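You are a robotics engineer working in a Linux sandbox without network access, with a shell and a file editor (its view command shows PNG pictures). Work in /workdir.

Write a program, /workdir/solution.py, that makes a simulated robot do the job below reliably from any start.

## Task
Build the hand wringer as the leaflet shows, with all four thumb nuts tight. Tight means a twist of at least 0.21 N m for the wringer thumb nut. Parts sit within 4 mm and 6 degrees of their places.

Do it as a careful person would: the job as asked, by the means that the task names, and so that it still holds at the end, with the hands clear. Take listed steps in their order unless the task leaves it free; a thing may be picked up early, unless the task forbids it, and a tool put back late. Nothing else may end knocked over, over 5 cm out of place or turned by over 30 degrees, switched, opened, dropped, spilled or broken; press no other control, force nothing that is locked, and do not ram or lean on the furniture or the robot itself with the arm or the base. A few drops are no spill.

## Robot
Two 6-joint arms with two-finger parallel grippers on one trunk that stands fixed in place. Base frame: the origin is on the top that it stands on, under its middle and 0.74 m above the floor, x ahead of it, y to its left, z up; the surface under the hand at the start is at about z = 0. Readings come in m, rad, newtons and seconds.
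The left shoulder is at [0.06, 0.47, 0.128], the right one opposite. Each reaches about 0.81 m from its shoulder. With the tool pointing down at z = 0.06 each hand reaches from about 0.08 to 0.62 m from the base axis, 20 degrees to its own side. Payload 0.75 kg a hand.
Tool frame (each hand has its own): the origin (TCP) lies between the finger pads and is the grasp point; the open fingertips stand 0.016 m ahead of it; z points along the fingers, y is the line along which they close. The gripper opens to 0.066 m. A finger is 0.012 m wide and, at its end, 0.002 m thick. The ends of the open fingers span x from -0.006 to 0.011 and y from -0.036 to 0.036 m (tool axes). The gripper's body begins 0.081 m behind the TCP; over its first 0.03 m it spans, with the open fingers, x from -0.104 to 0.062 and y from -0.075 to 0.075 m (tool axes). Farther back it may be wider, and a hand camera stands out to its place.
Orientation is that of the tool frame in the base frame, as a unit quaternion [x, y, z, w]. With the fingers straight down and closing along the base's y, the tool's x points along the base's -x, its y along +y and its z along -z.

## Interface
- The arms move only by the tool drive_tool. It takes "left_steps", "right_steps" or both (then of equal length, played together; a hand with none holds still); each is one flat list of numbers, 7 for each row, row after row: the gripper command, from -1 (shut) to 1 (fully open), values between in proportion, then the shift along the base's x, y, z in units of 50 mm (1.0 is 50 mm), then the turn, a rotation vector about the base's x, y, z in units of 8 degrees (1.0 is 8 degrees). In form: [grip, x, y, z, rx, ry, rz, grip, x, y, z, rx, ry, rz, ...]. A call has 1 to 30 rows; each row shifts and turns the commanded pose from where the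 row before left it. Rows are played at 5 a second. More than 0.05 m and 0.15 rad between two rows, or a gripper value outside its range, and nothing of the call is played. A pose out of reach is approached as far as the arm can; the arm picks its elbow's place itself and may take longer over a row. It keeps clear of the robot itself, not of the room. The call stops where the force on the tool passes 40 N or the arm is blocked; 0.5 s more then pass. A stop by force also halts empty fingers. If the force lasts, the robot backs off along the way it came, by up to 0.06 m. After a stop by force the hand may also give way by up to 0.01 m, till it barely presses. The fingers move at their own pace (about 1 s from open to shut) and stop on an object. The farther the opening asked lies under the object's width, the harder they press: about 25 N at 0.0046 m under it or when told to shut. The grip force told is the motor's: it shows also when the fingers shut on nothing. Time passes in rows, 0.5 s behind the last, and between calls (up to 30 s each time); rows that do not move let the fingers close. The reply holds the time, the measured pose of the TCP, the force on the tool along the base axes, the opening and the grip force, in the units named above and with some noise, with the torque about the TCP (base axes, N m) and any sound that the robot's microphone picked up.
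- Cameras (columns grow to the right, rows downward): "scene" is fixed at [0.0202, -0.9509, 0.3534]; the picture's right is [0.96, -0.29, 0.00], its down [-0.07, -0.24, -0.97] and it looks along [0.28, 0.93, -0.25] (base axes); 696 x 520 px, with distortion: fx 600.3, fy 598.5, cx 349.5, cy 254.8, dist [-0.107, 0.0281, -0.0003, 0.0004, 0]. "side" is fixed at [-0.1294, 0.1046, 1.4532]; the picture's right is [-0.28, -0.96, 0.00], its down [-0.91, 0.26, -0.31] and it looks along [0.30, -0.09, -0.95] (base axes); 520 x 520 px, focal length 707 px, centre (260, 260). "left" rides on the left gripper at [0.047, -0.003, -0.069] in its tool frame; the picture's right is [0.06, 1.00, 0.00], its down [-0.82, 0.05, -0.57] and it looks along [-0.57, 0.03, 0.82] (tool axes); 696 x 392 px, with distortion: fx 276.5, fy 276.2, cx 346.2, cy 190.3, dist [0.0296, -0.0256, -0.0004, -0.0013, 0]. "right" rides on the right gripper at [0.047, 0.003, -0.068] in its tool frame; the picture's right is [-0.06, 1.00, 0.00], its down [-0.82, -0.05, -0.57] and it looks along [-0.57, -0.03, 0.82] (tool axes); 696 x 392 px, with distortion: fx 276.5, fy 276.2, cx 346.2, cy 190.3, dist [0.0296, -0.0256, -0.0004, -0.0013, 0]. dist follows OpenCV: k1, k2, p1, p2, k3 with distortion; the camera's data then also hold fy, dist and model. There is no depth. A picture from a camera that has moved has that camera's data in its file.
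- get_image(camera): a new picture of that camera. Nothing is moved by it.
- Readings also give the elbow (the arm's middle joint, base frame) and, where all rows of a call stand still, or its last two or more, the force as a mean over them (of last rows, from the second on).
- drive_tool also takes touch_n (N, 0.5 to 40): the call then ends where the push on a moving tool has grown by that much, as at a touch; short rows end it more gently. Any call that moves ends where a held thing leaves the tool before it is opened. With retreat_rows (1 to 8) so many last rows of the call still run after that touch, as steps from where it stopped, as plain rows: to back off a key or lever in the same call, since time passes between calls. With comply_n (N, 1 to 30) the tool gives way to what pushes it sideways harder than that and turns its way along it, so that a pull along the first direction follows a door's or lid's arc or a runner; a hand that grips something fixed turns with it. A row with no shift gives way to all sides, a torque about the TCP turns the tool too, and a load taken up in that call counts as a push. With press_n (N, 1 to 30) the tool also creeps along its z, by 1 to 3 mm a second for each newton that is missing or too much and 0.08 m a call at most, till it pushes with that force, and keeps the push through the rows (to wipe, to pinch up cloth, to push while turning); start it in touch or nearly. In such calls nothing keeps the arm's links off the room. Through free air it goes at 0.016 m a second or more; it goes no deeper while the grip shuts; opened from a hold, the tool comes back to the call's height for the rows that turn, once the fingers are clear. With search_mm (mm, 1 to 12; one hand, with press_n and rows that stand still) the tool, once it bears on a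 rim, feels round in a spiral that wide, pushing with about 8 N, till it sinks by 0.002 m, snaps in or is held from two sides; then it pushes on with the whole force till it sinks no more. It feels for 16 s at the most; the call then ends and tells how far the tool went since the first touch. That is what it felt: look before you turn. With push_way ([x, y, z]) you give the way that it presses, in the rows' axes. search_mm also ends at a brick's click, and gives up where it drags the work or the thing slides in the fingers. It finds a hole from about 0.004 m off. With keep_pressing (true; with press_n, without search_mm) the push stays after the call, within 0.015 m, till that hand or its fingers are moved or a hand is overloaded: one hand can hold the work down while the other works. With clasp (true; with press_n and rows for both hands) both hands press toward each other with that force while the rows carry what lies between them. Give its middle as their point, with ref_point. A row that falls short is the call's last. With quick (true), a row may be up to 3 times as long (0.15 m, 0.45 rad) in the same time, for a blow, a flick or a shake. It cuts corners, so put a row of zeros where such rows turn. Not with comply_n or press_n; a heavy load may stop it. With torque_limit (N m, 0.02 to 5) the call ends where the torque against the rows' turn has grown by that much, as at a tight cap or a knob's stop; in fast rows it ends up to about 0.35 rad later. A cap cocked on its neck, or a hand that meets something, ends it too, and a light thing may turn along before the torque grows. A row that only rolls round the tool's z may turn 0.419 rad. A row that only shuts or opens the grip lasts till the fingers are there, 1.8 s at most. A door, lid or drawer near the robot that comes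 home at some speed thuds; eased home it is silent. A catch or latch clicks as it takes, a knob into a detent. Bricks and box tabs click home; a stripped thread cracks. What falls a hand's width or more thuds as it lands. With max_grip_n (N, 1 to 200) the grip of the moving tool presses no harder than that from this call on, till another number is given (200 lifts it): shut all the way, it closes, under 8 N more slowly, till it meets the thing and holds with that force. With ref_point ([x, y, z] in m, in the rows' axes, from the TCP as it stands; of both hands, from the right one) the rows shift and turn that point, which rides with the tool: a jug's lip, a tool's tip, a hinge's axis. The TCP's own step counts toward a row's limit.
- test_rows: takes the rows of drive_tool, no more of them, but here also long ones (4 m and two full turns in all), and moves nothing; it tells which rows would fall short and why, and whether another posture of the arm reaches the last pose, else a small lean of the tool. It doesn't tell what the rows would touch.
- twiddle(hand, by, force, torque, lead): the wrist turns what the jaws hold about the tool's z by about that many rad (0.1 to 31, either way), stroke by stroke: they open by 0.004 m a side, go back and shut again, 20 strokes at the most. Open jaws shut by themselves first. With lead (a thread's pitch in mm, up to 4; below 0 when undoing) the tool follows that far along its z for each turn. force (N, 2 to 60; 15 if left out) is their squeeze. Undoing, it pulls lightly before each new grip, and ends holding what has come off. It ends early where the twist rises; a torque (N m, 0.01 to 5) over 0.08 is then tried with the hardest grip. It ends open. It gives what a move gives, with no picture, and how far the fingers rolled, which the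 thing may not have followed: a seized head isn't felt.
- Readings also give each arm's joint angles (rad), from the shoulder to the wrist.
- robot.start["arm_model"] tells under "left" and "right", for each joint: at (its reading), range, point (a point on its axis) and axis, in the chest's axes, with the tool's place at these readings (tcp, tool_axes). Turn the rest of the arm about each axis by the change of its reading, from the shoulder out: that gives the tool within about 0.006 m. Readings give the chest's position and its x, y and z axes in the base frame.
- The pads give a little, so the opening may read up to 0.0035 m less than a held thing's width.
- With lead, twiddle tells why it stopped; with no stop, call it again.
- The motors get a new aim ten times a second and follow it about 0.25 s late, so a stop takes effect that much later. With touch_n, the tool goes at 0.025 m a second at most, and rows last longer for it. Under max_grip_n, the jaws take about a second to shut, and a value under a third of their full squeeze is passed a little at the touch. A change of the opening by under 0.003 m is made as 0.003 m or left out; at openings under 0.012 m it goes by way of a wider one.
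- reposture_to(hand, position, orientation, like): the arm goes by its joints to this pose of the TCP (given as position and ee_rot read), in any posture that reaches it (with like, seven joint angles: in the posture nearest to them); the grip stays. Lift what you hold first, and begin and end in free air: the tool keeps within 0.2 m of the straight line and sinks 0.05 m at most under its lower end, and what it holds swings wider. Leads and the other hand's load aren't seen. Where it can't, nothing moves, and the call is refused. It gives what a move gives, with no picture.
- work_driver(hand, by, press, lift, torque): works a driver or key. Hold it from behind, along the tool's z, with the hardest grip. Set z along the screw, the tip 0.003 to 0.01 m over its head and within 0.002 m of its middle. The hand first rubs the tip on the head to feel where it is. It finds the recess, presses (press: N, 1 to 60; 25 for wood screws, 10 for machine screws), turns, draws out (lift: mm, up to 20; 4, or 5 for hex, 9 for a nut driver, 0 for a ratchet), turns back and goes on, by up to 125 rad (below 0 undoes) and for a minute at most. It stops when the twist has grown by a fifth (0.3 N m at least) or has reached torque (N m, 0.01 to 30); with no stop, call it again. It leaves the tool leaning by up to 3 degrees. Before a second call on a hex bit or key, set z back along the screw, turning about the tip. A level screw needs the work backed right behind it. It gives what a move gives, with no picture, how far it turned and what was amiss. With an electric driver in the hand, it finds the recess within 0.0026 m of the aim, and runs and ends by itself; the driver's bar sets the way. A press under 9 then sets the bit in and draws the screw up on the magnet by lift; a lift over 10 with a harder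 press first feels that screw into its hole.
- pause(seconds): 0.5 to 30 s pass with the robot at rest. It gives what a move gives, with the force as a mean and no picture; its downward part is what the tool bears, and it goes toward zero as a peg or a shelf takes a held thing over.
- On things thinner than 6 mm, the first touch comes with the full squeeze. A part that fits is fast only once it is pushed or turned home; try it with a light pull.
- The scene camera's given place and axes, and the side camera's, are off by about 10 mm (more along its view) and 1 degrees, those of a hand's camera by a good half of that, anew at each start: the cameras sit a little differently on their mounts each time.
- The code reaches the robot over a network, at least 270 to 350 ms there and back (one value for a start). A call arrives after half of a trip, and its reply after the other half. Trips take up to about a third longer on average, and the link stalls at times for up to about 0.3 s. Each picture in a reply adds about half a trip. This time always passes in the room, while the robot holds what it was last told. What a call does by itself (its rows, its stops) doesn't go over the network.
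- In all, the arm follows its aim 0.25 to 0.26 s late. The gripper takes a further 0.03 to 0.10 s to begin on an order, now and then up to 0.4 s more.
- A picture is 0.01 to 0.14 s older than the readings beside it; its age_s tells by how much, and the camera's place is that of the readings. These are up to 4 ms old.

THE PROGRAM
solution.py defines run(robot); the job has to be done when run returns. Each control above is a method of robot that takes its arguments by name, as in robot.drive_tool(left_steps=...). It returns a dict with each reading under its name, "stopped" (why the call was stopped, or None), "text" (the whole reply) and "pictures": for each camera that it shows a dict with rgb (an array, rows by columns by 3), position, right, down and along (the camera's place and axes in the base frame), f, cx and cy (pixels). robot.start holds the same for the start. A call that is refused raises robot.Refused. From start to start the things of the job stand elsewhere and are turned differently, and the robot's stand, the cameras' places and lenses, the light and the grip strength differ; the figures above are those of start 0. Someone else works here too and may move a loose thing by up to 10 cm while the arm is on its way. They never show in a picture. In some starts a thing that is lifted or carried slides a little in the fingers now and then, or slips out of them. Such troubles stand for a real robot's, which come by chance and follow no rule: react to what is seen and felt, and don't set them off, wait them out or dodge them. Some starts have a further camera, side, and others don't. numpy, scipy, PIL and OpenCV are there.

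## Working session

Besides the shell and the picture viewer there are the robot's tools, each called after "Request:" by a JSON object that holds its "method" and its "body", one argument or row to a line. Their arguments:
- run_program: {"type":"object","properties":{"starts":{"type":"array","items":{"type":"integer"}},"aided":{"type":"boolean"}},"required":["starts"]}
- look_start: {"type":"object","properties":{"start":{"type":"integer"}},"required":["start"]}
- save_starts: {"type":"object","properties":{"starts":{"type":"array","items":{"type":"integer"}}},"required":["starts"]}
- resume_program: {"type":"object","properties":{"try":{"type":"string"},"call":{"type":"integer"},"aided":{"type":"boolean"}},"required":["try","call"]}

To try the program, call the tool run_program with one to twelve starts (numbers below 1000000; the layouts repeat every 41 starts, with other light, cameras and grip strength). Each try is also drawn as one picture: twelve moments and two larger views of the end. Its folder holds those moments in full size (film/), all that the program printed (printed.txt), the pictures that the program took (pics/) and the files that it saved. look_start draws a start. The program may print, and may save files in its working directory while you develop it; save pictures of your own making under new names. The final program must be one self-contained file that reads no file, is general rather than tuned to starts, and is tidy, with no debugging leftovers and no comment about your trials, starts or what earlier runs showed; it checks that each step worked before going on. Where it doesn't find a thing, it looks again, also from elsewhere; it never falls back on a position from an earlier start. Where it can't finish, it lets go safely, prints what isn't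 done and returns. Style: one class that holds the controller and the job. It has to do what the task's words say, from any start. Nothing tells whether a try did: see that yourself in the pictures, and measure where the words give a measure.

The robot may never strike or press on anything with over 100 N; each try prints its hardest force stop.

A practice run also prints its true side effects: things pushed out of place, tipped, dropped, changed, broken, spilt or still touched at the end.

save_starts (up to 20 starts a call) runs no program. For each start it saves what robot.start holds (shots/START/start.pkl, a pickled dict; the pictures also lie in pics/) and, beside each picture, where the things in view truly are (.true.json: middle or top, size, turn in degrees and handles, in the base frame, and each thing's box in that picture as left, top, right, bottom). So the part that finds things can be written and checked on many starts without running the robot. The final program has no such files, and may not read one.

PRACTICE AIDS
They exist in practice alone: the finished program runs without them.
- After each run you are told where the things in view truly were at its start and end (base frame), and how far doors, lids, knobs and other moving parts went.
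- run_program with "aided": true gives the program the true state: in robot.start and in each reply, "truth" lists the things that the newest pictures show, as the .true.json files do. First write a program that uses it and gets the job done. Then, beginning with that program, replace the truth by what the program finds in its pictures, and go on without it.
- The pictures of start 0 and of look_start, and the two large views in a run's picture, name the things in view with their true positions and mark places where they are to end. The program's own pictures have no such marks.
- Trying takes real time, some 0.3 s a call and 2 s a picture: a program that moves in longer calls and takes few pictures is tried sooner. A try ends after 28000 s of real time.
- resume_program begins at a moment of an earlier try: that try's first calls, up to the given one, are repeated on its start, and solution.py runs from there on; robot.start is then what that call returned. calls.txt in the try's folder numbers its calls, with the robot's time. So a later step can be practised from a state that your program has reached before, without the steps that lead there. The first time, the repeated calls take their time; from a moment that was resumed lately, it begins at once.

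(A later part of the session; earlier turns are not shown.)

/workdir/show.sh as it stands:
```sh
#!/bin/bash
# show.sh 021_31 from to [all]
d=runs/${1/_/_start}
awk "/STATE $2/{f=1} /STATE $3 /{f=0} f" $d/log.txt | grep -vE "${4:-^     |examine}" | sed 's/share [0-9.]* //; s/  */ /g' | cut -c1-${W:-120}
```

```bash
cd /workdir && W=170 ./show.sh 034_219 pressure0 short0 | head -30; W=170 ./show.sh 034_212 pressure0 xx | head -60; cat sheet.py; cat /tmp/p1.py
```

```text
STATE pressure0 call 417 t 1041 cpu 206
 plan pressure roller left cost 0.65 [244.8 293.9 51.1] up [-0. -0. 1.] lean 15 w40 cpu 0.1
 confirm v148 pressure roller True 0.57 [0. 0. 0.] [0. 0. 0.]
 grip v149l 0.71 [ 0. 0.4 -1.6] [-0.1 0.4 0.3] T[ 0.8 -2. -1.9] t11
NOTE DROP pressure 143
 SETBACK the left arm was stopped: dropped
NOTE base [0.0.0.][0.0.0.]
NOTE slidin True
 SLID v151 True T[-164.1 286.7 -76.2] t6
STATE pressure0 call 326 t 801 cpu 119
 plan pressure roller left cost 0.77 [247.5 289.2 50.1] up [-0. 0. 1.] lean 15 w40 cpu 0.1
 confirm v97 pressure roller True 0.32 [0. 0. 0.] [0. 0. 0.]
 grip v98l 0.68 [ 0. 0.6 -0.3] [-0.1 0.4 0.4] T[-0.2 -0.4 -0.8] t11
NOTE DROP pressure 108
 SETBACK the left arm was stopped: dropped
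NOTE base [0.0.0.][0.0.0.]
NOTE slidin False
 SLID v100 False T[-142.5 275.2 -76.2] t29
 found pressure roller [276.3 275.1 51.1] up [ 0.03 -0. 1. ]
 plan pressure roller left cost 1.07 [276.3 275.1 51.1] up [ 0.03 -0. 1. ] lean 8 w40 cpu 0.0
 confirm v107 pressure roller False 0.24 [0. 0. 0.] [0. 0. 0.]
 SETBACK the pressure roller is no longer where it was
 plan pressure roller left cost 1.20 [277.2 272.9 48.6] up [ 0.03 -0. 1. ] lean 8 w40 cpu 0.0
 confirm v109 pressure roller True 0.13 [0. 0. 0.] [0. 0. 0.]
 SETBACK the fingers did not close on the pressure roller as they should
 plan pressure roller left cost 1.50 [273.8 283.7 50.3] up [ 0.03 -0. 1. ] lean 30 w40 cpu 0.1
 confirm v112 pressure roller False 0.12 [0. 0. 0.] [0. 0. 0.]
 SETBACK the pressure roller is no longer where it was
 plan pressure roller left cost 1.55 [273.2 284.9 50.2] up [ 0.03 -0. 1. ] lean 30 w40 cpu 0.1
 confirm v114 pressure roller False 0.14 [0. 0. 0.] [0. 0. 0.]
 SETBACK the pressure roller is no longer where it was
 plan pressure roller left cost 1.87 [275.4 279.5 50.3] up [ 0.03 -0. 1. ] lean 8 w40 cpu 0.1
 confirm v116 pressure roller False 0.27 [0. 0. 0.] [0. 0. 0.]
 SETBACK the pressure roller is no longer where it was
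 plan pressure roller left cost 2.00 [273.4 284.8 50.7] up [0.03 0. 1. ] lean 8 w40 cpu 0.0
 confirm v118 pressure roller False 0.10 [0. 0. 0.] [0. 0. 0.]
 SETBACK the pressure roller is no longer where it was
 plan pressure roller left cost 2.30 [274.8 282.2 50.4] up [ 0.03 -0. 1. ] lean 30 w40 cpu 0.8
 confirm v120 pressure roller True 0.22 [0. 0. 0.] [0. 0. 0.]
 SETBACK the fingers did not close on the pressure roller as they should
 plan pressure roller left cost 2.35 [275.8 279.5 50.3] up [ 0.03 -0. 1. ] lean 30 w40 cpu 0.5
 confirm v123 pressure roller False 0.13 [0. 0. 0.] [0. 0. 0.]
 SETBACK the pressure roller is no longer where it was
 plan pressure roller left cost 2.67 [276.1 278.7 50.1] up [ 0.03 -0. 1. ] lean 8 w40 cpu 1.2
 confirm v125 pressure roller False 0.30 [0. 0. 0.] [0. 0. 0.]
 SETBACK the pressure roller is no longer where it was
 plan pressure roller left cost 2.80 [275.3 279.4 50.5] up [0.03 0. 1. ] lean 8 w40 cpu 1.1
 confirm v127 pressure roller False 0.12 [0. 0. 0.] [0. 0. 0.]
 SETBACK the pressure roller is no longer where it was
Traceback (most recent call last):
 File "/workdir/src/y_job.py", line 737, in attempt
 return action(*arguments)
 File "/workdir/src/y_job.py", line 727, in step
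 return self.advance(self.loose(kind), self.goals_for(kind, place))
 File "/workdir/src/y_job.py", line 680, in advance
 return self.transfer(parts, goals)
 File "/workdir/src/y_job.py", line 674, in transfer
 self.pick(plan)
 ~~~~~~~~~^^^^^^
 File "/workdir/dev.py", line 171, in pick
 super().pick(plan); k=plan.part.kind
 ~~~~~~~~~~~~^^^^^^
 File "/workdir/src/y_job.py", line 386, in pick
 raise Setback(f'the {kind.name} is no longer where it was')
vis.Setback: the pressure roller is no longer where it was

During handling of the above exception, another exception occurred:

Traceback (most recent call last):
# sheet.py run first last [cols] [scale]: views with fits drawn
from dev import *
import sys
def sheet(run,ns,scale=1.0):
    F=loadall(f'runs/{run}/fits.pkl'); ims=[]
    for n in ns:
        v=loadview(f'runs/{run}/view{n:03d}.pkl'); it=[]; txt=f'{run[4:]} v{n} {v.hand[0]}'
        for m,l,name,P in F:
            if m==n:
                S=STATION if name=='station' else NAME[name].shape
                it.append((visible_edges(v,S,P).pixels,(255,0,255) if name=='station' else (0,255,0))); txt+=' '+l
        im=draw(v,it,1.5)[:,150:-150]; im=cv2.resize(im,None,fx=scale/1.5,fy=scale/1.5,interpolation=cv2.INTER_AREA); cv2.putText(im,txt,(3,14),0,.45,(0,255,255),1); ims.append(im)
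    return ims
if __name__=='__main__':
    ims=[]; scale=1.0
    for a in sys.argv[1:]:
        if a.startswith('x'): scale=float(a[1:]); continue
        run,l=a.split(':'); ns=[]
        for p in l.split(','): ns+=list(range(int(p.split('-')[0]),int(p.split('-')[-1])+1))
        ims+=sheet(run if 'start' in run else run.replace('_','_start'),ns,scale)
    cv2.imwrite('/tmp/o.png',tile(ims,min(len(ims),int(2000//ims[0].shape[1]))))
import sys; sys.path.insert(0,'/workdir')
from dev import *
run=sys.argv[1].replace('_','_start'); ims=[]
for n in map(int,sys.argv[3:]):
    v=loadview(f'runs/{run}/view{n:03d}.pkl'); im=draw(v,[],float(sys.argv[2]),1); cv2.putText(im,'%d%s'%(n,v.hand[0]),(3,16),0,.6,(0,255,255),1); ims.append(im)
k=max(1,int(1750//ims[0].shape[1])); ims+=[0*ims[0]]*(-len(ims)%k)
cv2.imwrite('/tmp/o.png',np.vstack([np.hstack(ims[i:i+k]) for i in range(0,len(ims),k)]))
```

```bash
cd /workdir && python /tmp/p1.py 034_219 1.0 151 && cp /tmp/o.png /tmp/a.png && python /tmp/p1.py 034_212 0.8 100 101 102 103 104 105 106 107 108 && cp /tmp/o.png /tmp/b.png && python - <<'EOF'
import cv2,numpy as np
a=cv2.imread('/tmp/a.png')[:,:696]; b=cv2.imread('/tmp/b.png')
a=cv2.resize(a,None,fx=.8,fy=.8); a=np.pad(a,((0,0),(0,b.shape[1]-a.shape[1]),(0,0)))
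cv2.imwrite('/tmp/o.png',np.vstack([a,b]))
EOF
```

```text
(no output)
```

View /tmp/o.png

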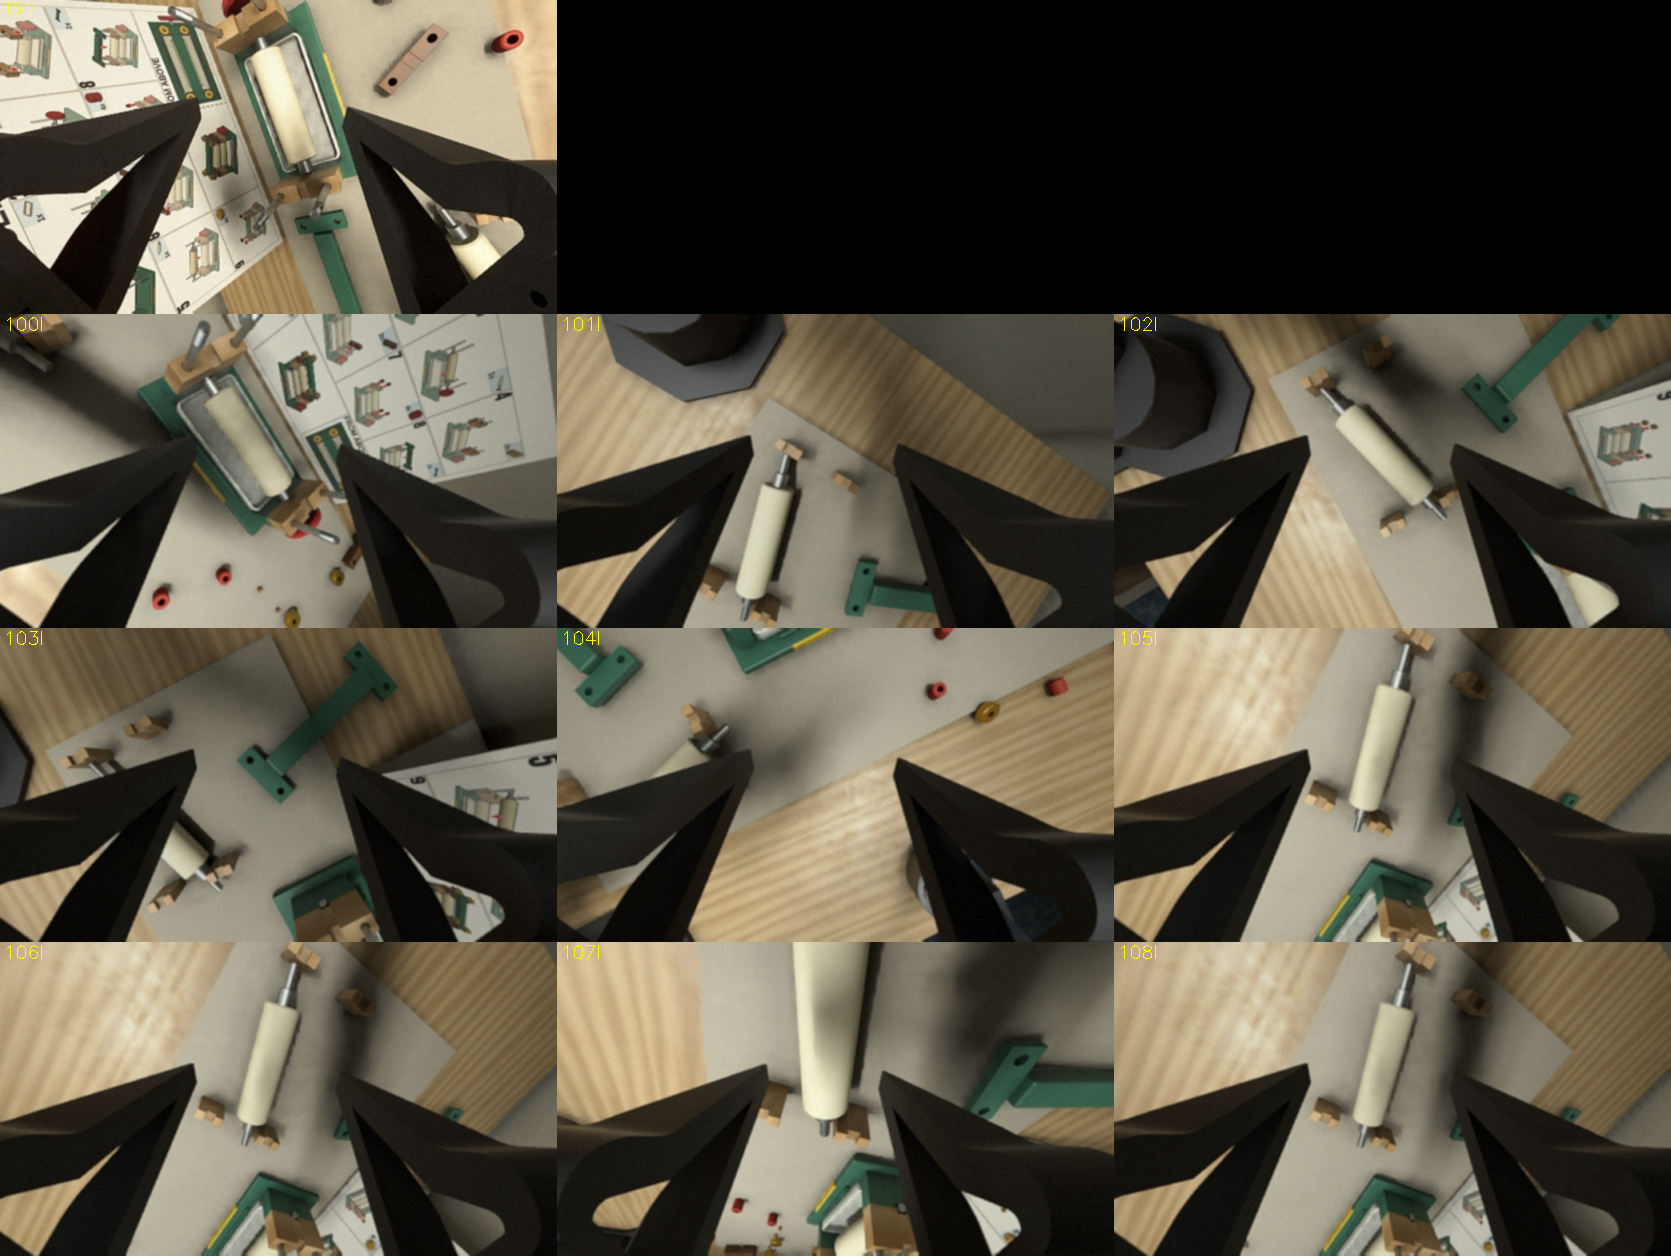

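```bash
cd /workdir && for s in 211 210 213 214 221; do echo == $s; W=150 ./show.sh 034_$s drive0 tall0 '^     |aim|entry|lowered|NOTE base|slidin|SLID' | head -34 | cut -c1-125; done
```

```text
== 211
STATE drive0 call 177 t 477 cpu 99
 plan drive roller left cost 1.40 [325.6 291.6 47.8] up [0.11 0. 0.99] lean 16 w40 cpu 0.1
 examine v68 drive roller True 0.66 [ 2.8 -4.7 2.4] [-0. 0. -0.2]
 confirm v69 drive roller True 0.34 [0. 0. 0.] [0. 0. 0.]
 grip v70l 0.51 [-0. 0.2 -1.1] [-0.1 0.1 -0.3] T[-1.6 3. -0.8] t13
NOTE DROP drive 167
 SETBACK the left arm was stopped: dropped
 examine v77 drive roller True 0.53 [-0.8 6.6 -0.2] [ 0. -0. 2.5]
 found drive roller [286.3 311.8 37.4] up [-0. 0. 1.]
 SETBACK no hand can get at a drive roller
NOTE makeroom drive roller
 examine v78 drive roller True 0.54 [ 0.5 -0.2 -0.4] [-0. 0. -0.4]
 SETBACK no hand can get at a drive roller
NOTE makeroom drive roller
 examine v79 drive roller True 0.54 [ 0.6 -0. -0. ] [ 0. -0. -0.]
 SETBACK no hand can get at a drive roller
NOTE makeroom drive roller
 examine v80 drive roller True 0.55 [-0.7 0.1 0.1] [ 0. -0. 0.1]
 plan drive roller left cost 5.28 [286.7 311.7 37. ] up [-0. 0. 1.] lean 47 w40 cpu 1.1
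 examine v81 drive roller True 0.56 [ 0.2 0.1 -0.1] [-0. 0. 0.]
 confirm v82 drive roller False 0.17 [0. 0. 0.] [0. 0. 0.]
 SETBACK the drive roller is no longer where it was
 plan drive roller left cost 6.08 [286.9 311.8 36.9] up [-0. -0. 1.] lean 47 w40 cpu 1.1
 examine v83 drive roller True 0.58 [ 0.4 -3.7 -2.6] [-1.7 0. -0.7]
 confirm v84 drive roller False 0.19 [0. 0. 0.] [0. 0. 0.]
 SETBACK the drive roller is no longer where it was
 plan drive roller left cost 7.15 [287.3 308.1 34.4] up [ 0. -0.03 1. ] lean 45 w40 cpu 1.1
 examine v85 drive roller True 0.71 [ 1. -0.7 -2.9] [-1.3 0. -0.4]
 confirm v86 drive roller True 0.35 [0. 0. 0.] [0. 0. 0.]
 SETBACK the fingers did not get round the drive roller
 SETBACK no hand can get at a drive roller
NOTE makeroom drive roller
 examine v87 drive roller True 0.71 [-0.5 0.2 -0.1] [-0.1 0. -0.1]
NOTE aside pressure
== 210
STATE drive0 call 99 t 234 cpu 55
 plan drive roller left cost 1.36 [324.4 290.5 50.7] up [-0. -0. 1.] lean 15 w40 cpu 0.1
 examine v36 drive roller True 0.73 [ 0.8 0.9 -0.1] [-0.6 -0. -0.2]
 confirm v37 drive roller True 0.46 [0. 0. 0.] [0. 0. 0.]
 grip v38l 0.68 [ 0. -0.1 -0.6] [-0.2 0.9 -0.6] T[ 2.6 -1.7 -1.1] t11
NOTE DROP drive 165
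 SETBACK the left arm was stopped: dropped
 found drive roller [288.8 303. 32.7] up [ 0.08 -0.06 0.99]
 SETBACK no hand can get at a drive roller
NOTE makeroom drive roller
 examine v49 drive roller True 0.62 [-0.5 -0.1 0.3] [ 0.2 -0. 0. ]
NOTE aside yoke
 SETBACK no hand can get at a yoke
 SETBACK no hand can get at a drive roller
NOTE makeroom drive roller
 examine v50 drive roller True 0.59 [-0. -0.1 -0.1] [ 0.1 -0. -0. ]
NOTE aside yoke
 SETBACK no hand can get at a yoke
 SETBACK no hand can get at a drive roller
NOTE makeroom drive roller
 examine v51 drive roller True 0.61 [ 0.3 0.1 -0.3] [-0.2 0. -0. ]
NOTE aside yoke
 SETBACK no hand can get at a yoke
 plan drive roller left cost 6.00 [288.6 303. 32.6] up [ 0.08 -0.06 0.99] lean 44 w40 cpu 0.9
 examine v52 drive roller True 0.61 [-0.1 -0. 0.3] [ 0.2 -0. 0. ]
 confirm v53 drive roller True 0.60 [0. 0. 0.] [0. 0. 0.]
 grip v54l 0.64 [0. 0.1 0.1] [0. 0.2 0.1] T[ 2.3 0.5 -0.5] t56
 grip v55l 0.64 [ 0. -0. 0.1] [ 0. -0. 0.] T[-0.3 -1.3 0. ] t127
 grip v56l 0.70 [ 0. -0. -0.2] [-0. 0.4 -0. ] T[-0.5 -0.7 -0.4] t127
 inplace v57 True 0.67 [ 0.4 0.3 -0.8] [-0.6 -0. -0.2] T[-0. -1.6 -0.2] t79
== 213
STATE drive0 call 107 t 270 cpu 52
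 plan drive roller left cost 1.44 [332. 289.6 50.8] up [ 0.12 -0.02 0.99] lean 17 w40 cpu 0.1
 examine v37 drive roller True 0.72 [-0.4 -0.2 0. ] [0.2 0. 0.1]
 confirm v38 drive roller True 0.50 [0. 0. 0.] [0. 0. 0.]
 grip v39l 0.65 [ 0. 0.2 -0.5] [-0. 0.9 -0.2] T[-3.9 0.5 -0.4] t11
NOTE DROP drive 159
 SETBACK the left arm was stopped: dropped
 examine v70 drive roller True 0.52 [-2.4 -1.9 -8.7] [-4.2 0.3 0.8]
 found drive roller [297.2 304.3 39.5] up [ 0.05 -0.01 1. ]
 SETBACK no hand can get at a drive roller
NOTE makeroom drive roller
 examine v71 drive roller True 0.54 [-2. -1.2 -1.5] [ 0.8 -0. 1.6]
 SETBACK no hand can get at a drive roller
NOTE makeroom drive roller
 examine v72 drive roller True 0.55 [ 0.1 0.1 -0.2] [ 0. -0. -0.]
 plan drive roller left cost 4.98 [295.2 303.1 37.8] up [ 0.05 -0. 1. ] lean 44 w40 cpu 0.3
 examine v73 drive roller True 0.52 [ 0.4 -0.2 -0. ] [ 0. -0. -0.3]
 confirm v74 drive roller True 0.26 [0. 0. 0.] [0. 0. 0.]
 grip v75l 0.17 [-0. 0. -0.1] [-0. 0.1 -0. ] T[-4.9 -0.1 -3. ] t64
 SETBACK the drive roller is not in the fingers as it should be
 examine v76 drive roller True 0.61 [-0.8 -0.7 -5. ] [-3.9 0.3 -0.9]
 plan drive roller left cost 6.49 [296. 302.5 32.6] up [ 0.06 -0.07 1. ] lean 42 w40 cpu 0.8
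 examine v77 drive roller True 0.49 [-2.8 1.2 4.7] [ 3.8 -0.3 0.5]
 confirm v78 drive roller True 0.30 [0. 0. 0.] [0. 0. 0.]
 SETBACK the fingers did not get round the drive roller
 SETBACK no hand can get at a drive roller
NOTE makeroom drive roller
 examine v79 drive roller True 0.72 [ 2.1 -1.4 -4.5] [-3.2 0.2 -0.5]
 plan drive roller left cost 7.24 [295.3 302.3 32.9] up [ 0.06 -0.06 1. ] lean 42 w40 cpu 0.8
 examine v80 drive roller True 0.47 [0.3 0.3 0.1] [-0.4 0. -0.1]
 confirm v81 drive roller True 0.49 [0. 0. 0.] [0. 0. 0.]
 grip v82l 0.60 [ 0. 0. -0.1] [-0. 0.5 -0.4] T[-3.9 -0.5 -0.2] t62
 grip v83l 0.61 [ 0. -0. -0.2] [ 0. 0.2 -0. ] T[-2.4 0.1 -0.4] t148
 grip v84l 0.65 [ 0. 0. -0.] [0. 0.2 0. ] T[-3. 0.6 -0.1] t149
== 214
STATE drive0 call 110 t 280 cpu 63
 plan drive roller left cost 1.05 [325.9 343.5 49.3] up [ 0. -0. 1.] lean 15 w40 cpu 0.2
 examine v41 drive roller True 0.65 [-1.7 -1.4 1.3] [-0.5 -0. -0.5]
 confirm v42 drive roller True 0.51 [0. 0. 0.] [0. 0. 0.]
 grip v43l 0.68 [-0. -0.1 -0.2] [-0.1 0.7 -0.4] T[ 3.7 -2.2 -0.4] t11
NOTE DROP drive 167
 SETBACK the left arm was stopped: dropped
 found drive roller [286. 352.2 37.2] up [ 0. -0. 1.]
 SETBACK no hand can get at a drive roller
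NOTE makeroom drive roller
 examine v50 drive roller True 0.59 [-0.1 -0.8 -4.1] [-3.2 0.2 -0.3]
 SETBACK no hand can get at a drive roller
NOTE makeroom drive roller
 examine v51 drive roller True 0.63 [-0.1 0.2 -0.6] [-0.2 0. -0.2]
 SETBACK no hand can get at a drive roller
NOTE makeroom drive roller
 examine v52 drive roller True 0.62 [0.2 0.1 0.1] [-0.1 0. 0.1]
 plan drive roller left cost 5.56 [286. 351.7 32.5] up [ 0. -0.06 1. ] lean 45 w40 cpu 1.1
 examine v53 drive roller True 0.61 [0. 0.1 0.2] [ 0.1 -0. 0.1]
 confirm v54 drive roller True 0.51 [0. 0. 0.] [0. 0. 0.]
 grip v55l 0.55 [0. 0.2 0. ] [ 0. -0.2 -0.4] T[ 3.7 -1.5 -0.4] t12
 grip v56l 0.60 [ 0. -0.3 -0.6] [ 0. -0.2 -0.2] T[ 2.5 -2.9 -0. ] t101
 grip v57l 0.66 [-0. -0.1 -0.2] [ 0. 0.1 -0. ] T[ 2.5 -2.3 -0.7] t102
 inplace v58 True 0.63 [ 0.2 0.2 -1.1] [-0.6 -0. -0.1] T[ 1.9 -2.3 -0.2] t101
== 221
STATE drive0 call 121 t 322 cpu 71
 plan drive roller left cost 1.40 [326. 294.5 51.6] up [ 0.11 -0.02 0.99] lean 17 w40 cpu 0.1
 examine v44 drive roller True 0.61 [ 1.9 -0.8 -1.1] [1. 0. 0.2]
 confirm v45 drive roller True 0.30 [0. 0. 0.] [0. 0. 0.]
 grip v46l 0.63 [-0. 0.9 -0.2] [ 0.1 -0.9 0.2] T[ 0.7 -4.4 -0.3] t11
NOTE DROP drive 178
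 SETBACK the left arm was stopped: dropped
 examine v53 drive roller True 0.52 [-1.1 0.8 -2.4] [0. 0. 0.5]
 found drive roller [302.3 317.2 46.1] up [0. 0. 1.]
 plan drive roller left cost 3.08 [302.3 317.2 46.1] up [0. 0. 1.] lean 15 w40 cpu 0.2
 examine v54 drive roller True 0.52 [-0.1 -0.1 -0.3] [0. 0. 0.1]
 confirm v55 drive roller False 0.14 [0. 0. 0.] [0. 0. 0.]
 SETBACK the drive roller is no longer where it was
 SETBACK no hand can get at a drive roller
NOTE makeroom drive roller
 examine v56 drive roller True 0.54 [-0. 0.2 0.2] [ 0. 0. -0.1]
NOTE aside pressure
 plan pressure roller left cost 1.55 [248.7 293.5 49.4] up [0. 0. 1.] lean 17 w40 cpu 1.1
 examine v57 pressure roller True 0.69 [-1.3 -0.6 0.9] [-0. -0. -0.3]
 confirm v58 pressure roller True 0.32 [0. 0. 0.] [0. 0. 0.]
 grip v59l 0.65 [ 0.1 0.5 -1.7] [-0. -1.1 0.3] T[ 0.4 -3.5 -1.7] t10
 relay to [234.4 34.7 28.9] up [-0.26 0. 0.97] lean 9
 grip v60l 0.69 same T[-0. -3.7 -2. ] t4
 examine v61 pressure roller True 0.62 [-4.5 -2.3 1.5] [-0.7 -0.4 0. ]
 plan drive roller left cost 2.65 [302.2 317.3 46. ] up [0. 0. 1.] lean 21 w40 cpu 0.2
 examine v62 drive roller True 0.56 [-1.3 2.6 11. ] [4.1 0.1 0.2]
 confirm v63 drive roller True 0.21 [0. 0. 0.] [0. 0. 0.]
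 SETBACK the fingers did not close on the drive roller as they should
 examine v64 drive roller True 0.48 [ 0. 4.3 -16.7] [-8. -0.2 -0.7]
 plan drive roller left cost 3.30 [297.8 324.2 64.8] up [-0.01 -0.07 1. ] lean 34 w40 cpu 0.2
 examine v65 drive roller True 0.50 [-0. 0.4 -0.6] [-1.8 -0. -0.2]
 confirm v66 drive roller False 0.08 [0. 0. 0.] [0. 0. 0.]
 SETBACK the drive roller is no longer where it was
 plan drive roller left cost 3.44 [297.8 324.6 64.2] up [-0.01 -0.1 1. ] lean 25 w40 cpu 0.3
```

```bash
cd /workdir && cat src/g_search.py src/i_room.py
```

```text
# ---------------------------------------------------------------- searching a picture for a shape

def edge_field(view):
    """How marked an edge runs through each pixel, as a vector at twice the edge's angle."""
    if not hasattr(view, 'field'):
        smooth = cv2.GaussianBlur(view.rgb, (0, 0), 0.8)
        across, down = (cv2.Sobel(smooth, cv2.CV_32F, *order, scale=0.125) for order in ((1, 0), (0, 1)))
        level = contrast(across, smooth)[0], contrast(down, smooth)[0]
        rising, falling = (contrast((across + sign * down) * np.float32(0.5 ** 0.5), smooth)[0] for sign in (1, -1))
        field = np.dstack([level[0] ** 2 - level[1] ** 2, rising ** 2 - falling ** 2])
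        field *= (view.usable / (level[0] ** 2 + level[1] ** 2 + 0.035 ** 2))[..., None]
        view.field = cv2.GaussianBlur(field, (0, 0), 1.2)
    return view.field


def match_shape(view, shape, pose, likeness, reach):
    """Slides a shape over the picture by up to reach (m): its best level shift and how well colour and edges agree."""
    corners = project(view, carry(pose, np.concatenate(shape.hulls)))
    depth = (pose[:3, 3] - view.pose[:3, 3]) @ view.pose[:3, 2]
    slide = int(reach * view.focal[0] / max(depth, 0.05)) + 1
    bounds = np.array(view.usable.shape[::-1])
    corner = np.maximum(corners.min(0) - 5, -slide).astype(int)
    size = np.minimum(corners.max(0) + 6, bounds + slide).astype(int) - corner
    if depth < 0.03 or size.min() < 4:
        return pose, -1.0
    body = silhouette(view, shape, pose, corner, tuple(size))
    rim = cv2.dilate(body, np.ones((7, 7))) - body
    template = np.zeros(body.shape + (3,), np.float32)
    template[..., 0] = body / max(body.sum(), 1) - rim / max(rim.sum(), 1)
    eye = carry(inverse(pose), view.pose[:3, 3])
    points, along = edge_samples(shape, eye)
    facing = ~blocked(shape, points, eye)
    pixels = project(view, carry(pose, points[facing]))
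    run = (project(view, carry(pose, points[facing] + along[facing] * 0.1 * MM)) - pixels) @ (1, 1j)
    column, row = np.round(pixels - corner).astype(int).T
    within = (column >= 0) & (column < size[0]) & (row >= 0) & (row < size[1])
    doubled = (-run ** 2 / (abs(run) + 1e-9) / (abs(run).sum() + 1e-9))[within]
    np.add.at(template, (row[within], column[within]), np.c_[0 * doubled.real, doubled.real, doubled.imag] * 1.5)
    window = np.zeros((size[1] + 2 * slide, size[0] + 2 * slide, 3), np.float32)
    low, high = np.maximum(corner - slide, 0), np.minimum(corner + size + slide, bounds)
    source = np.s_[low[1]:high[1], low[0]:high[0]]
    low, high = low - corner + slide, high - corner + slide
    window[low[1]:high[1], low[0]:high[0]] = np.dstack([likeness[source], edge_field(view)[source]])
    _, score, _, place = cv2.minMaxLoc(cv2.matchTemplate(window, template, cv2.TM_CCORR))
    middle = point_at_height(view, project(view, pose[:3, 3]) + place - slide, pose[2, 3])
    return frame(middle, pose[:3, :3]), score


def likeliest(view, shape, poses, nominal, covers, count):
    """Those of many poses near a nominal one whose edges agree best with the picture, no two of them alike."""
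    edges, small = visible_edges(view, shape, nominal, covers), halved(view)
    placed = np.einsum('mij,nj->mni', poses[:, :3, :3], edges.points) + poses[:, None, :3, 3]
    pixels = project(small, placed)
    doubled = (edges.normals @ (1, 1j)) ** 2 * edges.weights
    scores = (sample(edge_field(small), pixels) * np.c_[doubled.real, doubled.imag]).sum((1, 2))
    found = []
    for _ in range(count if len(edges.points) else 0):
        found.append(scores.argmax())
        scores[np.linalg.norm(pixels - pixels[found[-1]], axis=2).mean(1) < 4] = -np.inf
    return poses[found]


# ---------------------------------------------------------------- keeping clear of things

AMPLE = 15 * MM


def probes_of(shape):
    if not hasattr(shape, 'probes'):
        shape.probes = surface_points(shape, min(max(1.3 * shape.spacing, 4 * MM), 16 * MM)).astype(np.float32)
    return shape.probes


def make_room(things, station, shunned=()):
    """What a hand must not touch: points on all the things, and the table with its mat; and tool poses better avoided."""
    points = [carry(each.pose, probes_of(each.shape)) for each in things]
    return Record(points=np.concatenate(points).astype(np.float32), from_base=inverse(station), shunned=shunned)


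def hand_bodies(width, held=None):
    """The solids that ride on a tool, with their poses on it."""
    fingers = fingers_at(int(round(width / MM)))
    return [Record(shape=fingers, pose=frame()), Record(shape=PALM, pose=frame())] + ([held] if held else [])


def placed_on(tool, bodies):
    return [Record(shape=body.shape, pose=tool @ body.pose) for body in bodies]


def arm_bodies(arm, joints):
    """The forearm, the hand and what it holds, where they are at these joint angles."""
    links = linkage(arm, true_joints(arm, joints, arm.errors))
    forearm = Record(shape=FOREARM, pose=frame(links.wrist, swing(Z, links.wrist - links.elbow)))
    return [forearm] + placed_on(links.tool, hand_bodies(arm.width, arm.held))


def height_over_ground(room, points):
    return np.minimum(points[..., 2], distance_to(MAT, carry(room.from_base, points)))


def clearance(room, bodies, tool):
    """The smallest gap, up to an ample one, between the room and the bodies at this pose of the tool."""
    least = AMPLE
    for body in bodies:
        pose, shape = tool @ body.pose, body.shape
        points = carry(inverse(pose).astype(np.float32), room.points)
        for axis in (2, 0, 1):
            points = points[abs(2 * points[:, axis] - shape.low[axis] - shape.high[axis])
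                            < shape.high[axis] - shape.low[axis] + 2 * least]
        if len(points):
            least = min(least, distance_to(shape, points).min())
        least = min(least, height_over_ground(room, carry(pose, shape.corners)).min())
    return least


def line_between(start, end, spacing):
    """Poses along a straight way, the start left out; a turn counts as its arc at 0.15 m."""
    step = step_between(start, end)
    count = max(1, int(np.ceil(max(np.linalg.norm(step[:3]), 0.15 * np.linalg.norm(step[3:])) / spacing)))
    return np.array([nudged(start, step * (k + 1) / count) for k in range(count)])


def joint_line(arm, start, end, spacing):
    """Joint angles along a straight way in joint space, the start left out, with about this spacing of the tool."""
    tools = linkage(arm, np.linspace(start, end, 9)).tool
    steps = step_between(tools[:-1], tools[1:])
    longest = max(np.linalg.norm(steps[:, :3], axis=1).max(), 0.25 * np.linalg.norm(steps[:, 3:], axis=1).max())
    return np.linspace(start, end, max(1, int(np.ceil(8 * longest / spacing))) + 1)[1:]


def find_route(room, arm, bodies, start, goal, margin):
    """Corners in joint space of a free way to the goal, lifting the hand as little as needed; None if there is none."""
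    ends = true_tool(arm, np.array([start, goal]))
    gaps = np.array([clearance(room, bodies, each) for each in ends])

    @cache
    def is_free(a, b):
        for tool in true_tool(arm, joint_line(arm, np.array(a), np.array(b), 14 * MM)):
            away = np.linalg.norm(ends[:, :3, 3] - tool[:3, 3], axis=1)
            if clearance(room, bodies, tool) < min(margin, *(gaps + 0.2 * np.maximum(away - 0.03, 0))) - 1.5 * MM:
                return False
        return True

    def lifted(joints, by):
        return np.clip(joints + by * np.array([0, -1, 0, 0, 1, 0]), arm.limits[:, 0] + 0.1, arm.limits[:, 1] - 0.1)

    def ways_out(joints, tool):
        straight = readings_for(arm, np.array([shifted(tool, 0.04 * Z), backed_off(tool, 0.05), shifted(tool, 0.09 * Z)]))[0]
        straight = [each for each in straight if abs(each - joints).max() < 0.8]
        return [joints, lifted(joints, 0.12), *straight, *(lifted(joints, by) for by in (0.25, 0.42, 0.6))]

    pairs = product(enumerate(ways_out(start, ends[0])), enumerate(ways_out(goal, ends[1])))
    detours = [(a[1], b[1]) for a, b in sorted(pairs, key=lambda pair: pair[0][0] + pair[1][0])]
    scatter = np.random.default_rng(0).normal(0, (0.15, 0.1, 0.15, 0.1, 0.1, 0.1), (40, 2, 6))
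    detours += [(lifted(start + a, 0.3), lifted(goal + b, 0.3)) for a, b in scatter]
    for first, second in detours:
        corners = [tuple(each) for each in (start, first, second, goal)]
        between = [each for each in corners[1:3] if each not in corners[::3]]
        if all(joints_for(arm, linkage(arm, each).tool)[1] > -0.05 for each in between):
            if all(corners[k] == corners[k + 1] or is_free(corners[k], corners[k + 1]) for k in (0, 2, 1)):
                return [np.array(b) for a, b in zip(corners, corners[1:]) if a != b]
    return None
```

```bash
cd /workdir && cat src/c_pic.py | sed -n 1,200p; grep -n "def joined" -A12 src/*.py
```

```text
# ---------------------------------------------------------------- pictures

def make_view(picture):
    """A picture without lens distortion, with the camera's stated pose (x right, y down, z ahead)."""
    focal = np.array([picture['f'], picture.get('fy', picture['f'])])
    centre = np.array([picture['cx'], picture['cy']], float)
    matrix = np.array([[focal[0], 0, centre[0]], [0, focal[1], centre[1]], [0, 0, 1]])
    rgb = np.asarray(picture['rgb'], np.float32)
    size = rgb.shape[1::-1]
    maps = cv2.initUndistortRectifyMap(matrix, np.array(picture.get('dist', [0.0] * 5), float), None, matrix, size,
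                                       cv2.CV_32FC1)
    rgb = np.clip(cv2.remap(rgb, *maps, cv2.INTER_CUBIC, borderMode=cv2.BORDER_REPLICATE), 0, 255)
    framed = (maps[0] > 1) & (maps[0] < size[0] - 2) & (maps[1] > 1) & (maps[1] < size[1] - 2)
    u, _, v = np.linalg.svd(np.c_[picture['right'], picture['down'], picture['along']])
    return Record(rgb=cv2.GaussianBlur(rgb, (0, 0), 0.6), focal=focal, centre=centre, framed=framed, usable=framed,
                  pose=frame(picture['position'], u @ v), mount=frame(), width=0)


def halved(view):
    if not hasattr(view, 'half'):
        view.half = Record(rgb=cv2.pyrDown(view.rgb), focal=view.focal / 2, centre=view.centre / 2, pose=view.pose,
                           usable=view.usable[::2, ::2], arm=view.arm)
    return view.half


def project(view, points):
    seen = carry(inverse(view.pose), points)
    return seen[..., :2] / np.maximum(seen[..., 2:], 1e-3) * view.focal + view.centre


def sight(view, pixels):
    """The directions that the pixels look along."""
    flat = (np.asarray(pixels, float) - view.centre) / view.focal
    return np.concatenate([flat, np.ones(flat.shape[:-1] + (1,))], -1) @ view.pose[:3, :3].T


def point_at_height(view, pixels, height):
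    ray = sight(view, pixels)
    return view.pose[:3, 3] + ray * (height - view.pose[2, 3]) / np.minimum(ray[..., 2:], -1e-3)


def sample(image, pixels):
    flat = np.asarray(pixels, np.float32).reshape(-1, 2)
    padded = np.zeros((-(-len(flat) // 256) * 256 or 256, 2), np.float32)
    padded[:len(flat)] = flat
    values = cv2.remap(image, padded.reshape(-1, 256, 2), None, cv2.INTER_LINEAR, borderMode=cv2.BORDER_REPLICATE)
    return values.reshape(len(padded), -1)[:len(flat)].reshape(np.shape(pixels)[:-1] + image.shape[2:])


def falls_on(mask, pixels):
    column, row = np.round(pixels).astype(int).T
    height, width = mask.shape
    within = (column >= 0) & (column < width) & (row >= 0) & (row < height)
    return within & mask[np.clip(row, 0, height - 1), np.clip(column, 0, width - 1)]


def is_in_sight(view, points):
    """Which points show in the picture: beside the fingers, or between them."""
    seen, pixels = carry(inverse(view.pose), points), project(view, points)
    between = abs(carry(view.mount, seen)[:, 1]) < view.width / 2
    return (seen[:, 2] > 0.02) & (falls_on(view.usable, pixels) | between & falls_on(view.framed, pixels))


def silhouette(view, shape, pose, corner=(0, 0), size=None):
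    """Which pixels the shape covers, in a window of the picture."""
    mask = np.zeros(view.usable.shape if size is None else size[::-1], np.uint8)
    for hull in shape.hulls:
        pixels = np.clip(project(view, carry(pose, hull)) - corner, -4000, 4000)
        cv2.fillConvexPoly(mask, cv2.convexHull(np.round(pixels * 8).astype(np.int32)), 1, cv2.LINE_8, 3)
    return mask


def visible_edges(view, shape, pose, covers=()):
    """The edge samples of a shape that show in a view, where other things (with shape and pose) may cover them."""
    eye = carry(inverse(pose), view.pose[:3, 3])
    points, along = edge_samples(shape, eye)
    facing = ~blocked(shape, points, eye)
    placed = carry(pose, points)
    index = np.flatnonzero(facing & is_in_sight(view, placed))
    for cover in covers:
        back = inverse(cover.pose)
        index = index[~blocked(cover.shape, carry(back, placed[index]), carry(back, view.pose[:3, 3]), 0.7 * MM)]
    pixels = project(view, placed[index])
    run = project(view, carry(pose, points[index] + along[index] * 0.1 * MM)) - pixels
    extent = np.linalg.norm(run, axis=1) * shape.spacing / (0.1 * MM)
    return Record(index=index, points=points[index], pixels=pixels, normals=unit(run)[:, ::-1] * (1, -1),
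                  weights=np.clip(extent / 4, 0.05, 1), extent=extent, share=len(index) / max(1, facing.sum()))


def crowds(edges):
    """How many edges of a shape run together at each sample, so that they count as one in the picture."""
    gaps = edges.pixels[:, None].astype(np.float32) - edges.pixels.astype(np.float32)
    across = (gaps * edges.normals[:, None]).sum(-1)
    near = (abs(across) < 1.5) * np.maximum(1 - np.sqrt((gaps ** 2).sum(-1)) / 8, 0) * (edges.normals @ edges.normals.T) ** 2
    return np.maximum(near @ np.minimum(edges.extent, 8) / 8, 1)


def contrast(change, level):
    """How marked a change of colour is at a given colour; a change of tint counts more than one of shade."""
    level = level + 12
    power = (level ** 2).sum(-1)
    shade = (change * level).sum(-1) / power
    return np.sqrt(shade ** 2 + 2.5 ** 2 * ((change - shade[..., None] * level) ** 2).sum(-1) / power), np.sqrt(power)


def find_edges(view, edges, reach):
    """For each edge sample the three likeliest edges in the picture: their offsets along the normal and strengths."""
    offsets = np.arange(-reach - 1, reach + 1.01, 0.5)
    line = edges.pixels[:, None] + offsets[None, :, None] * edges.normals[:, None]
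    aside = edges.normals[:, None, ::-1] * (1.2, -1.2)
    colours = sum(sample(view.rgb, line + k * aside) for k in (-1, 0, 1)) / 3
    strength, level = contrast(colours[:, 2:] - colours[:, :-2], colours[:, 1:-1])
    sharpness = strength * level
    before, here, after, offsets = sharpness[:, :-2], sharpness[:, 1:-1], sharpness[:, 2:], offsets[2:-2]
    peaks = np.where((here > before) & (here >= after), strength[:, 1:-1], 0)
    exact = offsets + 0.25 * (before - after) / np.minimum(before - 2 * here + after, -1e-9)
    best = np.argsort(-peaks * np.exp(-0.5 * (offsets / reach) ** 2), axis=1)[:, :3]
    strength = np.take_along_axis(peaks, best, 1)
    edges.offsets = np.where(strength > 0, np.take_along_axis(exact, best, 1), 99)
    edges.strengths = strength ** 2 / (strength ** 2 + 0.05 ** 2)
    return edges


def edge_slopes(view, edges, pose, pivot):
    """How each edge sample moves across its edge in the picture as the shape shifts, or turns about a pivot."""
    placed = carry(pose, edges.points)
    seen = carry(inverse(view.pose), placed)
    scaled = edges.normals * view.focal / seen[:, 2:]
    slope = np.c_[scaled, -(scaled * seen[:, :2]).sum(1) / seen[:, 2]] @ view.pose[:3, :3].T
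    return np.c_[slope, np.cross(placed - pivot, slope)]


def edge_misfit(view, edges, pose, spread):
    """How far each sample at this pose lies from its likeliest edge, and how much that counts."""
    moved = ((project(view, carry(pose, edges.points)) - edges.pixels) * edges.normals).sum(1)
    gaps = edges.offsets - moved[:, None]
    likely = edges.strengths / (1 + (gaps / spread) ** 2) ** 2
    pick = np.arange(len(gaps)), likely.argmax(1)
    return gaps[pick], likely[pick] * edges.weights


def firmness(shift_mm, turn_degrees, axes=np.eye(3)):
    """How firmly a pose is believed, from its likely errors along and about the given axes."""
    spread = np.r_[np.broadcast_to(shift_mm, 3) * MM, np.radians(np.broadcast_to(turn_degrees, 3))]
    basis = np.kron(np.eye(2), axes)
    return basis @ np.diag(spread ** -2.0) @ basis.T


def fit_pose(view, shape, pose, belief, covers=(), reach=6, believed=None):
    """Moves a shape till its edges lie on those of the picture, starting within reach pixels of them."""
    believed = pose if believed is None else believed
    stages = [(r, max(0.7, r / 2.5 - 0.2)) for r in (16, 11, 8, 5, 3.5, 2.5, 2) if r <= max(reach, 2.5)]
    for width, spread in stages:
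        edges = visible_edges(view, shape, pose, covers)
        if len(edges.index) < 8:
            return Record(pose=pose, firmness=np.zeros((6, 6)), support=0.0, share=0.0)
        find_edges(view, edges, width)
        for _ in range(3):
            (gaps, weights), slopes = edge_misfit(view, edges, pose, spread), edge_slopes(view, edges, pose, pose[:3, 3])
            weighted = slopes.T * weights * 0.5 / spread ** 2
            pose = nudged(pose, np.linalg.solve(weighted @ slopes + belief,
                                                weighted @ gaps + belief @ step_between(pose, believed)))
    edges.weights = edges.weights / crowds(edges)
    return Record(pose=pose, firmness=weighted @ slopes, share=edges.share,
                  support=edge_misfit(view, edges, pose, 1.5)[1].sum() / edges.weights.sum())


src/b_shape.py:55:def joined(shape, others):
src/b_shape.py-56-    """A shape together with other things, which are shifted but not turned in its frame."""
src/b_shape.py-57-    others = [(shape, 0 * Z)] + [(each.shape, each.pose[:3, 3]) for each in others]
src/b_shape.py-58-    return make_shape([(box + offset).T.ravel() / MM for each, offset in others for box in each.boxes],
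src/b_shape.py-59-                      [((centre + offset) / MM, axis, radius / MM, 2 * half / MM)
src/b_shape.py-60-                       for each, offset in others for centre, axis, radius, half in each.cylinders], spacing=shape.spacing / MM)
src/b_shape.py-61-
src/b_shape.py-62-
src/b_shape.py-63-def radius_of(shape):
src/b_shape.py-64-    return np.linalg.norm(shape.high - shape.low) / 2
src/b_shape.py-65-
src/b_shape.py-66-
src/b_shape.py-67-def blocked(shape, points, eye, grow=-0.15 * MM):
```

```bash
cd /workdir && cat ed.py; grep -n "usual\|CRADLE_SEAT\|grounded(" src/*.py | cut -c1-150; cat bench.py | head -60
```

```text
def sub(f,a,b,n=1):
    f=f if '/' in f or f.endswith('dev.py') else [g for g in __import__('glob').glob('/workdir/src/%s_*.py'%f)][0]
    s=open(f).read(); assert a in s,(f,a[:80]); open(f,'w').write(s.replace(a,b,n))
def swap(f,start,end,new):
    """replaces from `start` up to (not including) `end`"""
    f=f if '/' in f or f.endswith('dev.py') else [g for g in __import__('glob').glob('/workdir/src/%s_*.py'%f)][0]
    s=open(f).read(); i=s.index(start); j=s.index(end,i+len(start)) if end else len(s); open(f,'w').write(s[:i]+new+s[j:])
src/h_parts.py:8:CRADLE_SEAT = 36 * MM
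src/h_parts.py:80:              mark=None, usual=None, ledge=0, squash=0.0):
src/h_parts.py:90:                  attitudes=turned(rests + leans, 15 if radius_of(shape) > 0.03 else 30), mark=mark, usual=usual,
src/h_parts.py:122:    [(0, 0, 55.2)], [(0, 0, 132), (0, 0, 17)], leans=ROLLER_LEANS, ledge=7.5, usual=(-0.1, 0.29, 0.04),
src/h_parts.py:134:    [(0, 0, 96.3)], [(0, 0, 91), (0, 0, 17)], leans=ROLLER_LEANS, ledge=7.5, usual=(-0.18, 0.29, 0.04))
src/j_plan.py:67:    The leeway (m) is taken off the usual margins."""
src/j_plan.py:160:    poses = np.array([grounded(station, kind.shape, frame(spots[k], axes)) for k in chosen for axes in kind.rests])
src/k_find.py:67:def grounded(station, shape, pose):
src/k_find.py:71:    floor[(abs(abs(x + 0.14) - 0.04) < 0.015) & (abs(abs(y - 0.29) - 0.096) < 0.003)] = CRADLE_SEAT
src/k_find.py:120:                       grounded(station, kind.shape, pose))
src/k_find.py:125:        pose = grounded(station, kind.shape, frame(pose[:3, 3], swing(up, Z) @ pose[:3, :3]))
src/k_find.py:137:        found = [match_shape(picture, kind.shape, grounded(station, kind.shape, pose), likeness, slide) for pose in poses]
src/y_job.py:231:        self.last_seen = {kind.name: carry(station, kind.usual) for kind in LEAFLET_ORDER if kind.usual}
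src/y_job.py:270:        self.last_seen[part.kind.name] = grounded(self.station, part.shape, part.pose)[:3, 3]
src/y_job.py:282:            fit = fit_lying(view, NUT, self.station, grounded(self.station, NUT.shape, fit.pose @ NUT_OVERTURNED), covers)
src/y_job.py:475:        part.pose = grounded(self.station, part.shape, part.pose)
from dev import *
import sys,dev
from multiprocessing import Pool
def one(b):
    f,first,off,new=b; v=loadview(f); k=NAME[v.held[0]]
    if len(sys.argv)>1 and not any(a in k.name for a in sys.argv[1].split(',')): return
    T=[t for t in v.truth if NAME.get(t['name']) is k]
    if not T: return
    def err(P):
        c=carry(P,(k.shape.low+k.shape.high)/2); t=min(T,key=lambda t:np.linalg.norm(np.array(t['centre'])-c)); e=(np.array(t['centre'])-off-c)@v.tool[:3,:3]
        tl=min(angle_between(P[:3,2],Z),angle_between(P[:3,2],-Z)); tt=min(t['tilt'],180-t['tilt'])
        return np.r_[e*1e3,0 if 'roller' in k.name else tl-tt]
    covers=[Record(shape=STATION,pose=v.station)]
    fit=dev._fh(v,k,v.tool,first,covers)
    return f[5:].replace('start','').replace('/view',':')[:-4],k.name.split()[0],new,err(v.tool@first),err(fit.pose),fit.support,gap_between(fit.pose,v.tool@first)
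if __name__=='__main__':
    R=[r for r in Pool(2).map(one,pickle.load(open('bench.pkl','rb'))) if r]
    pickle.dump(R,open('/tmp/R.pkl','wb'))
    for k in sorted({r[1] for r in R}):
        for new in (True,False):
            a=np.array([r[3] for r in R if r[1]==k and r[2]==new]); b=np.array([r[4] for r in R if r[1]==k and r[2]==new])
            if len(a): print(k,'first' if new else 'later',len(a),'dead',np.sqrt((a**2).mean(0)).round(1),'fit',np.sqrt((b**2).mean(0)).round(1),'med',np.median(abs(b),0).round(1),'sup %.2f'%np.median([r[5] for r in R if r[1]==k]))
    if '-v' in sys.argv:
        for r in R:
            if np.linalg.norm(r[4]*(1,1,1,.5))>float(sys.argv[-1]): print(r[0],r[1],'*'*r[2],r[3].round(0),r[4].round(0),'%.2f'%r[5])
```

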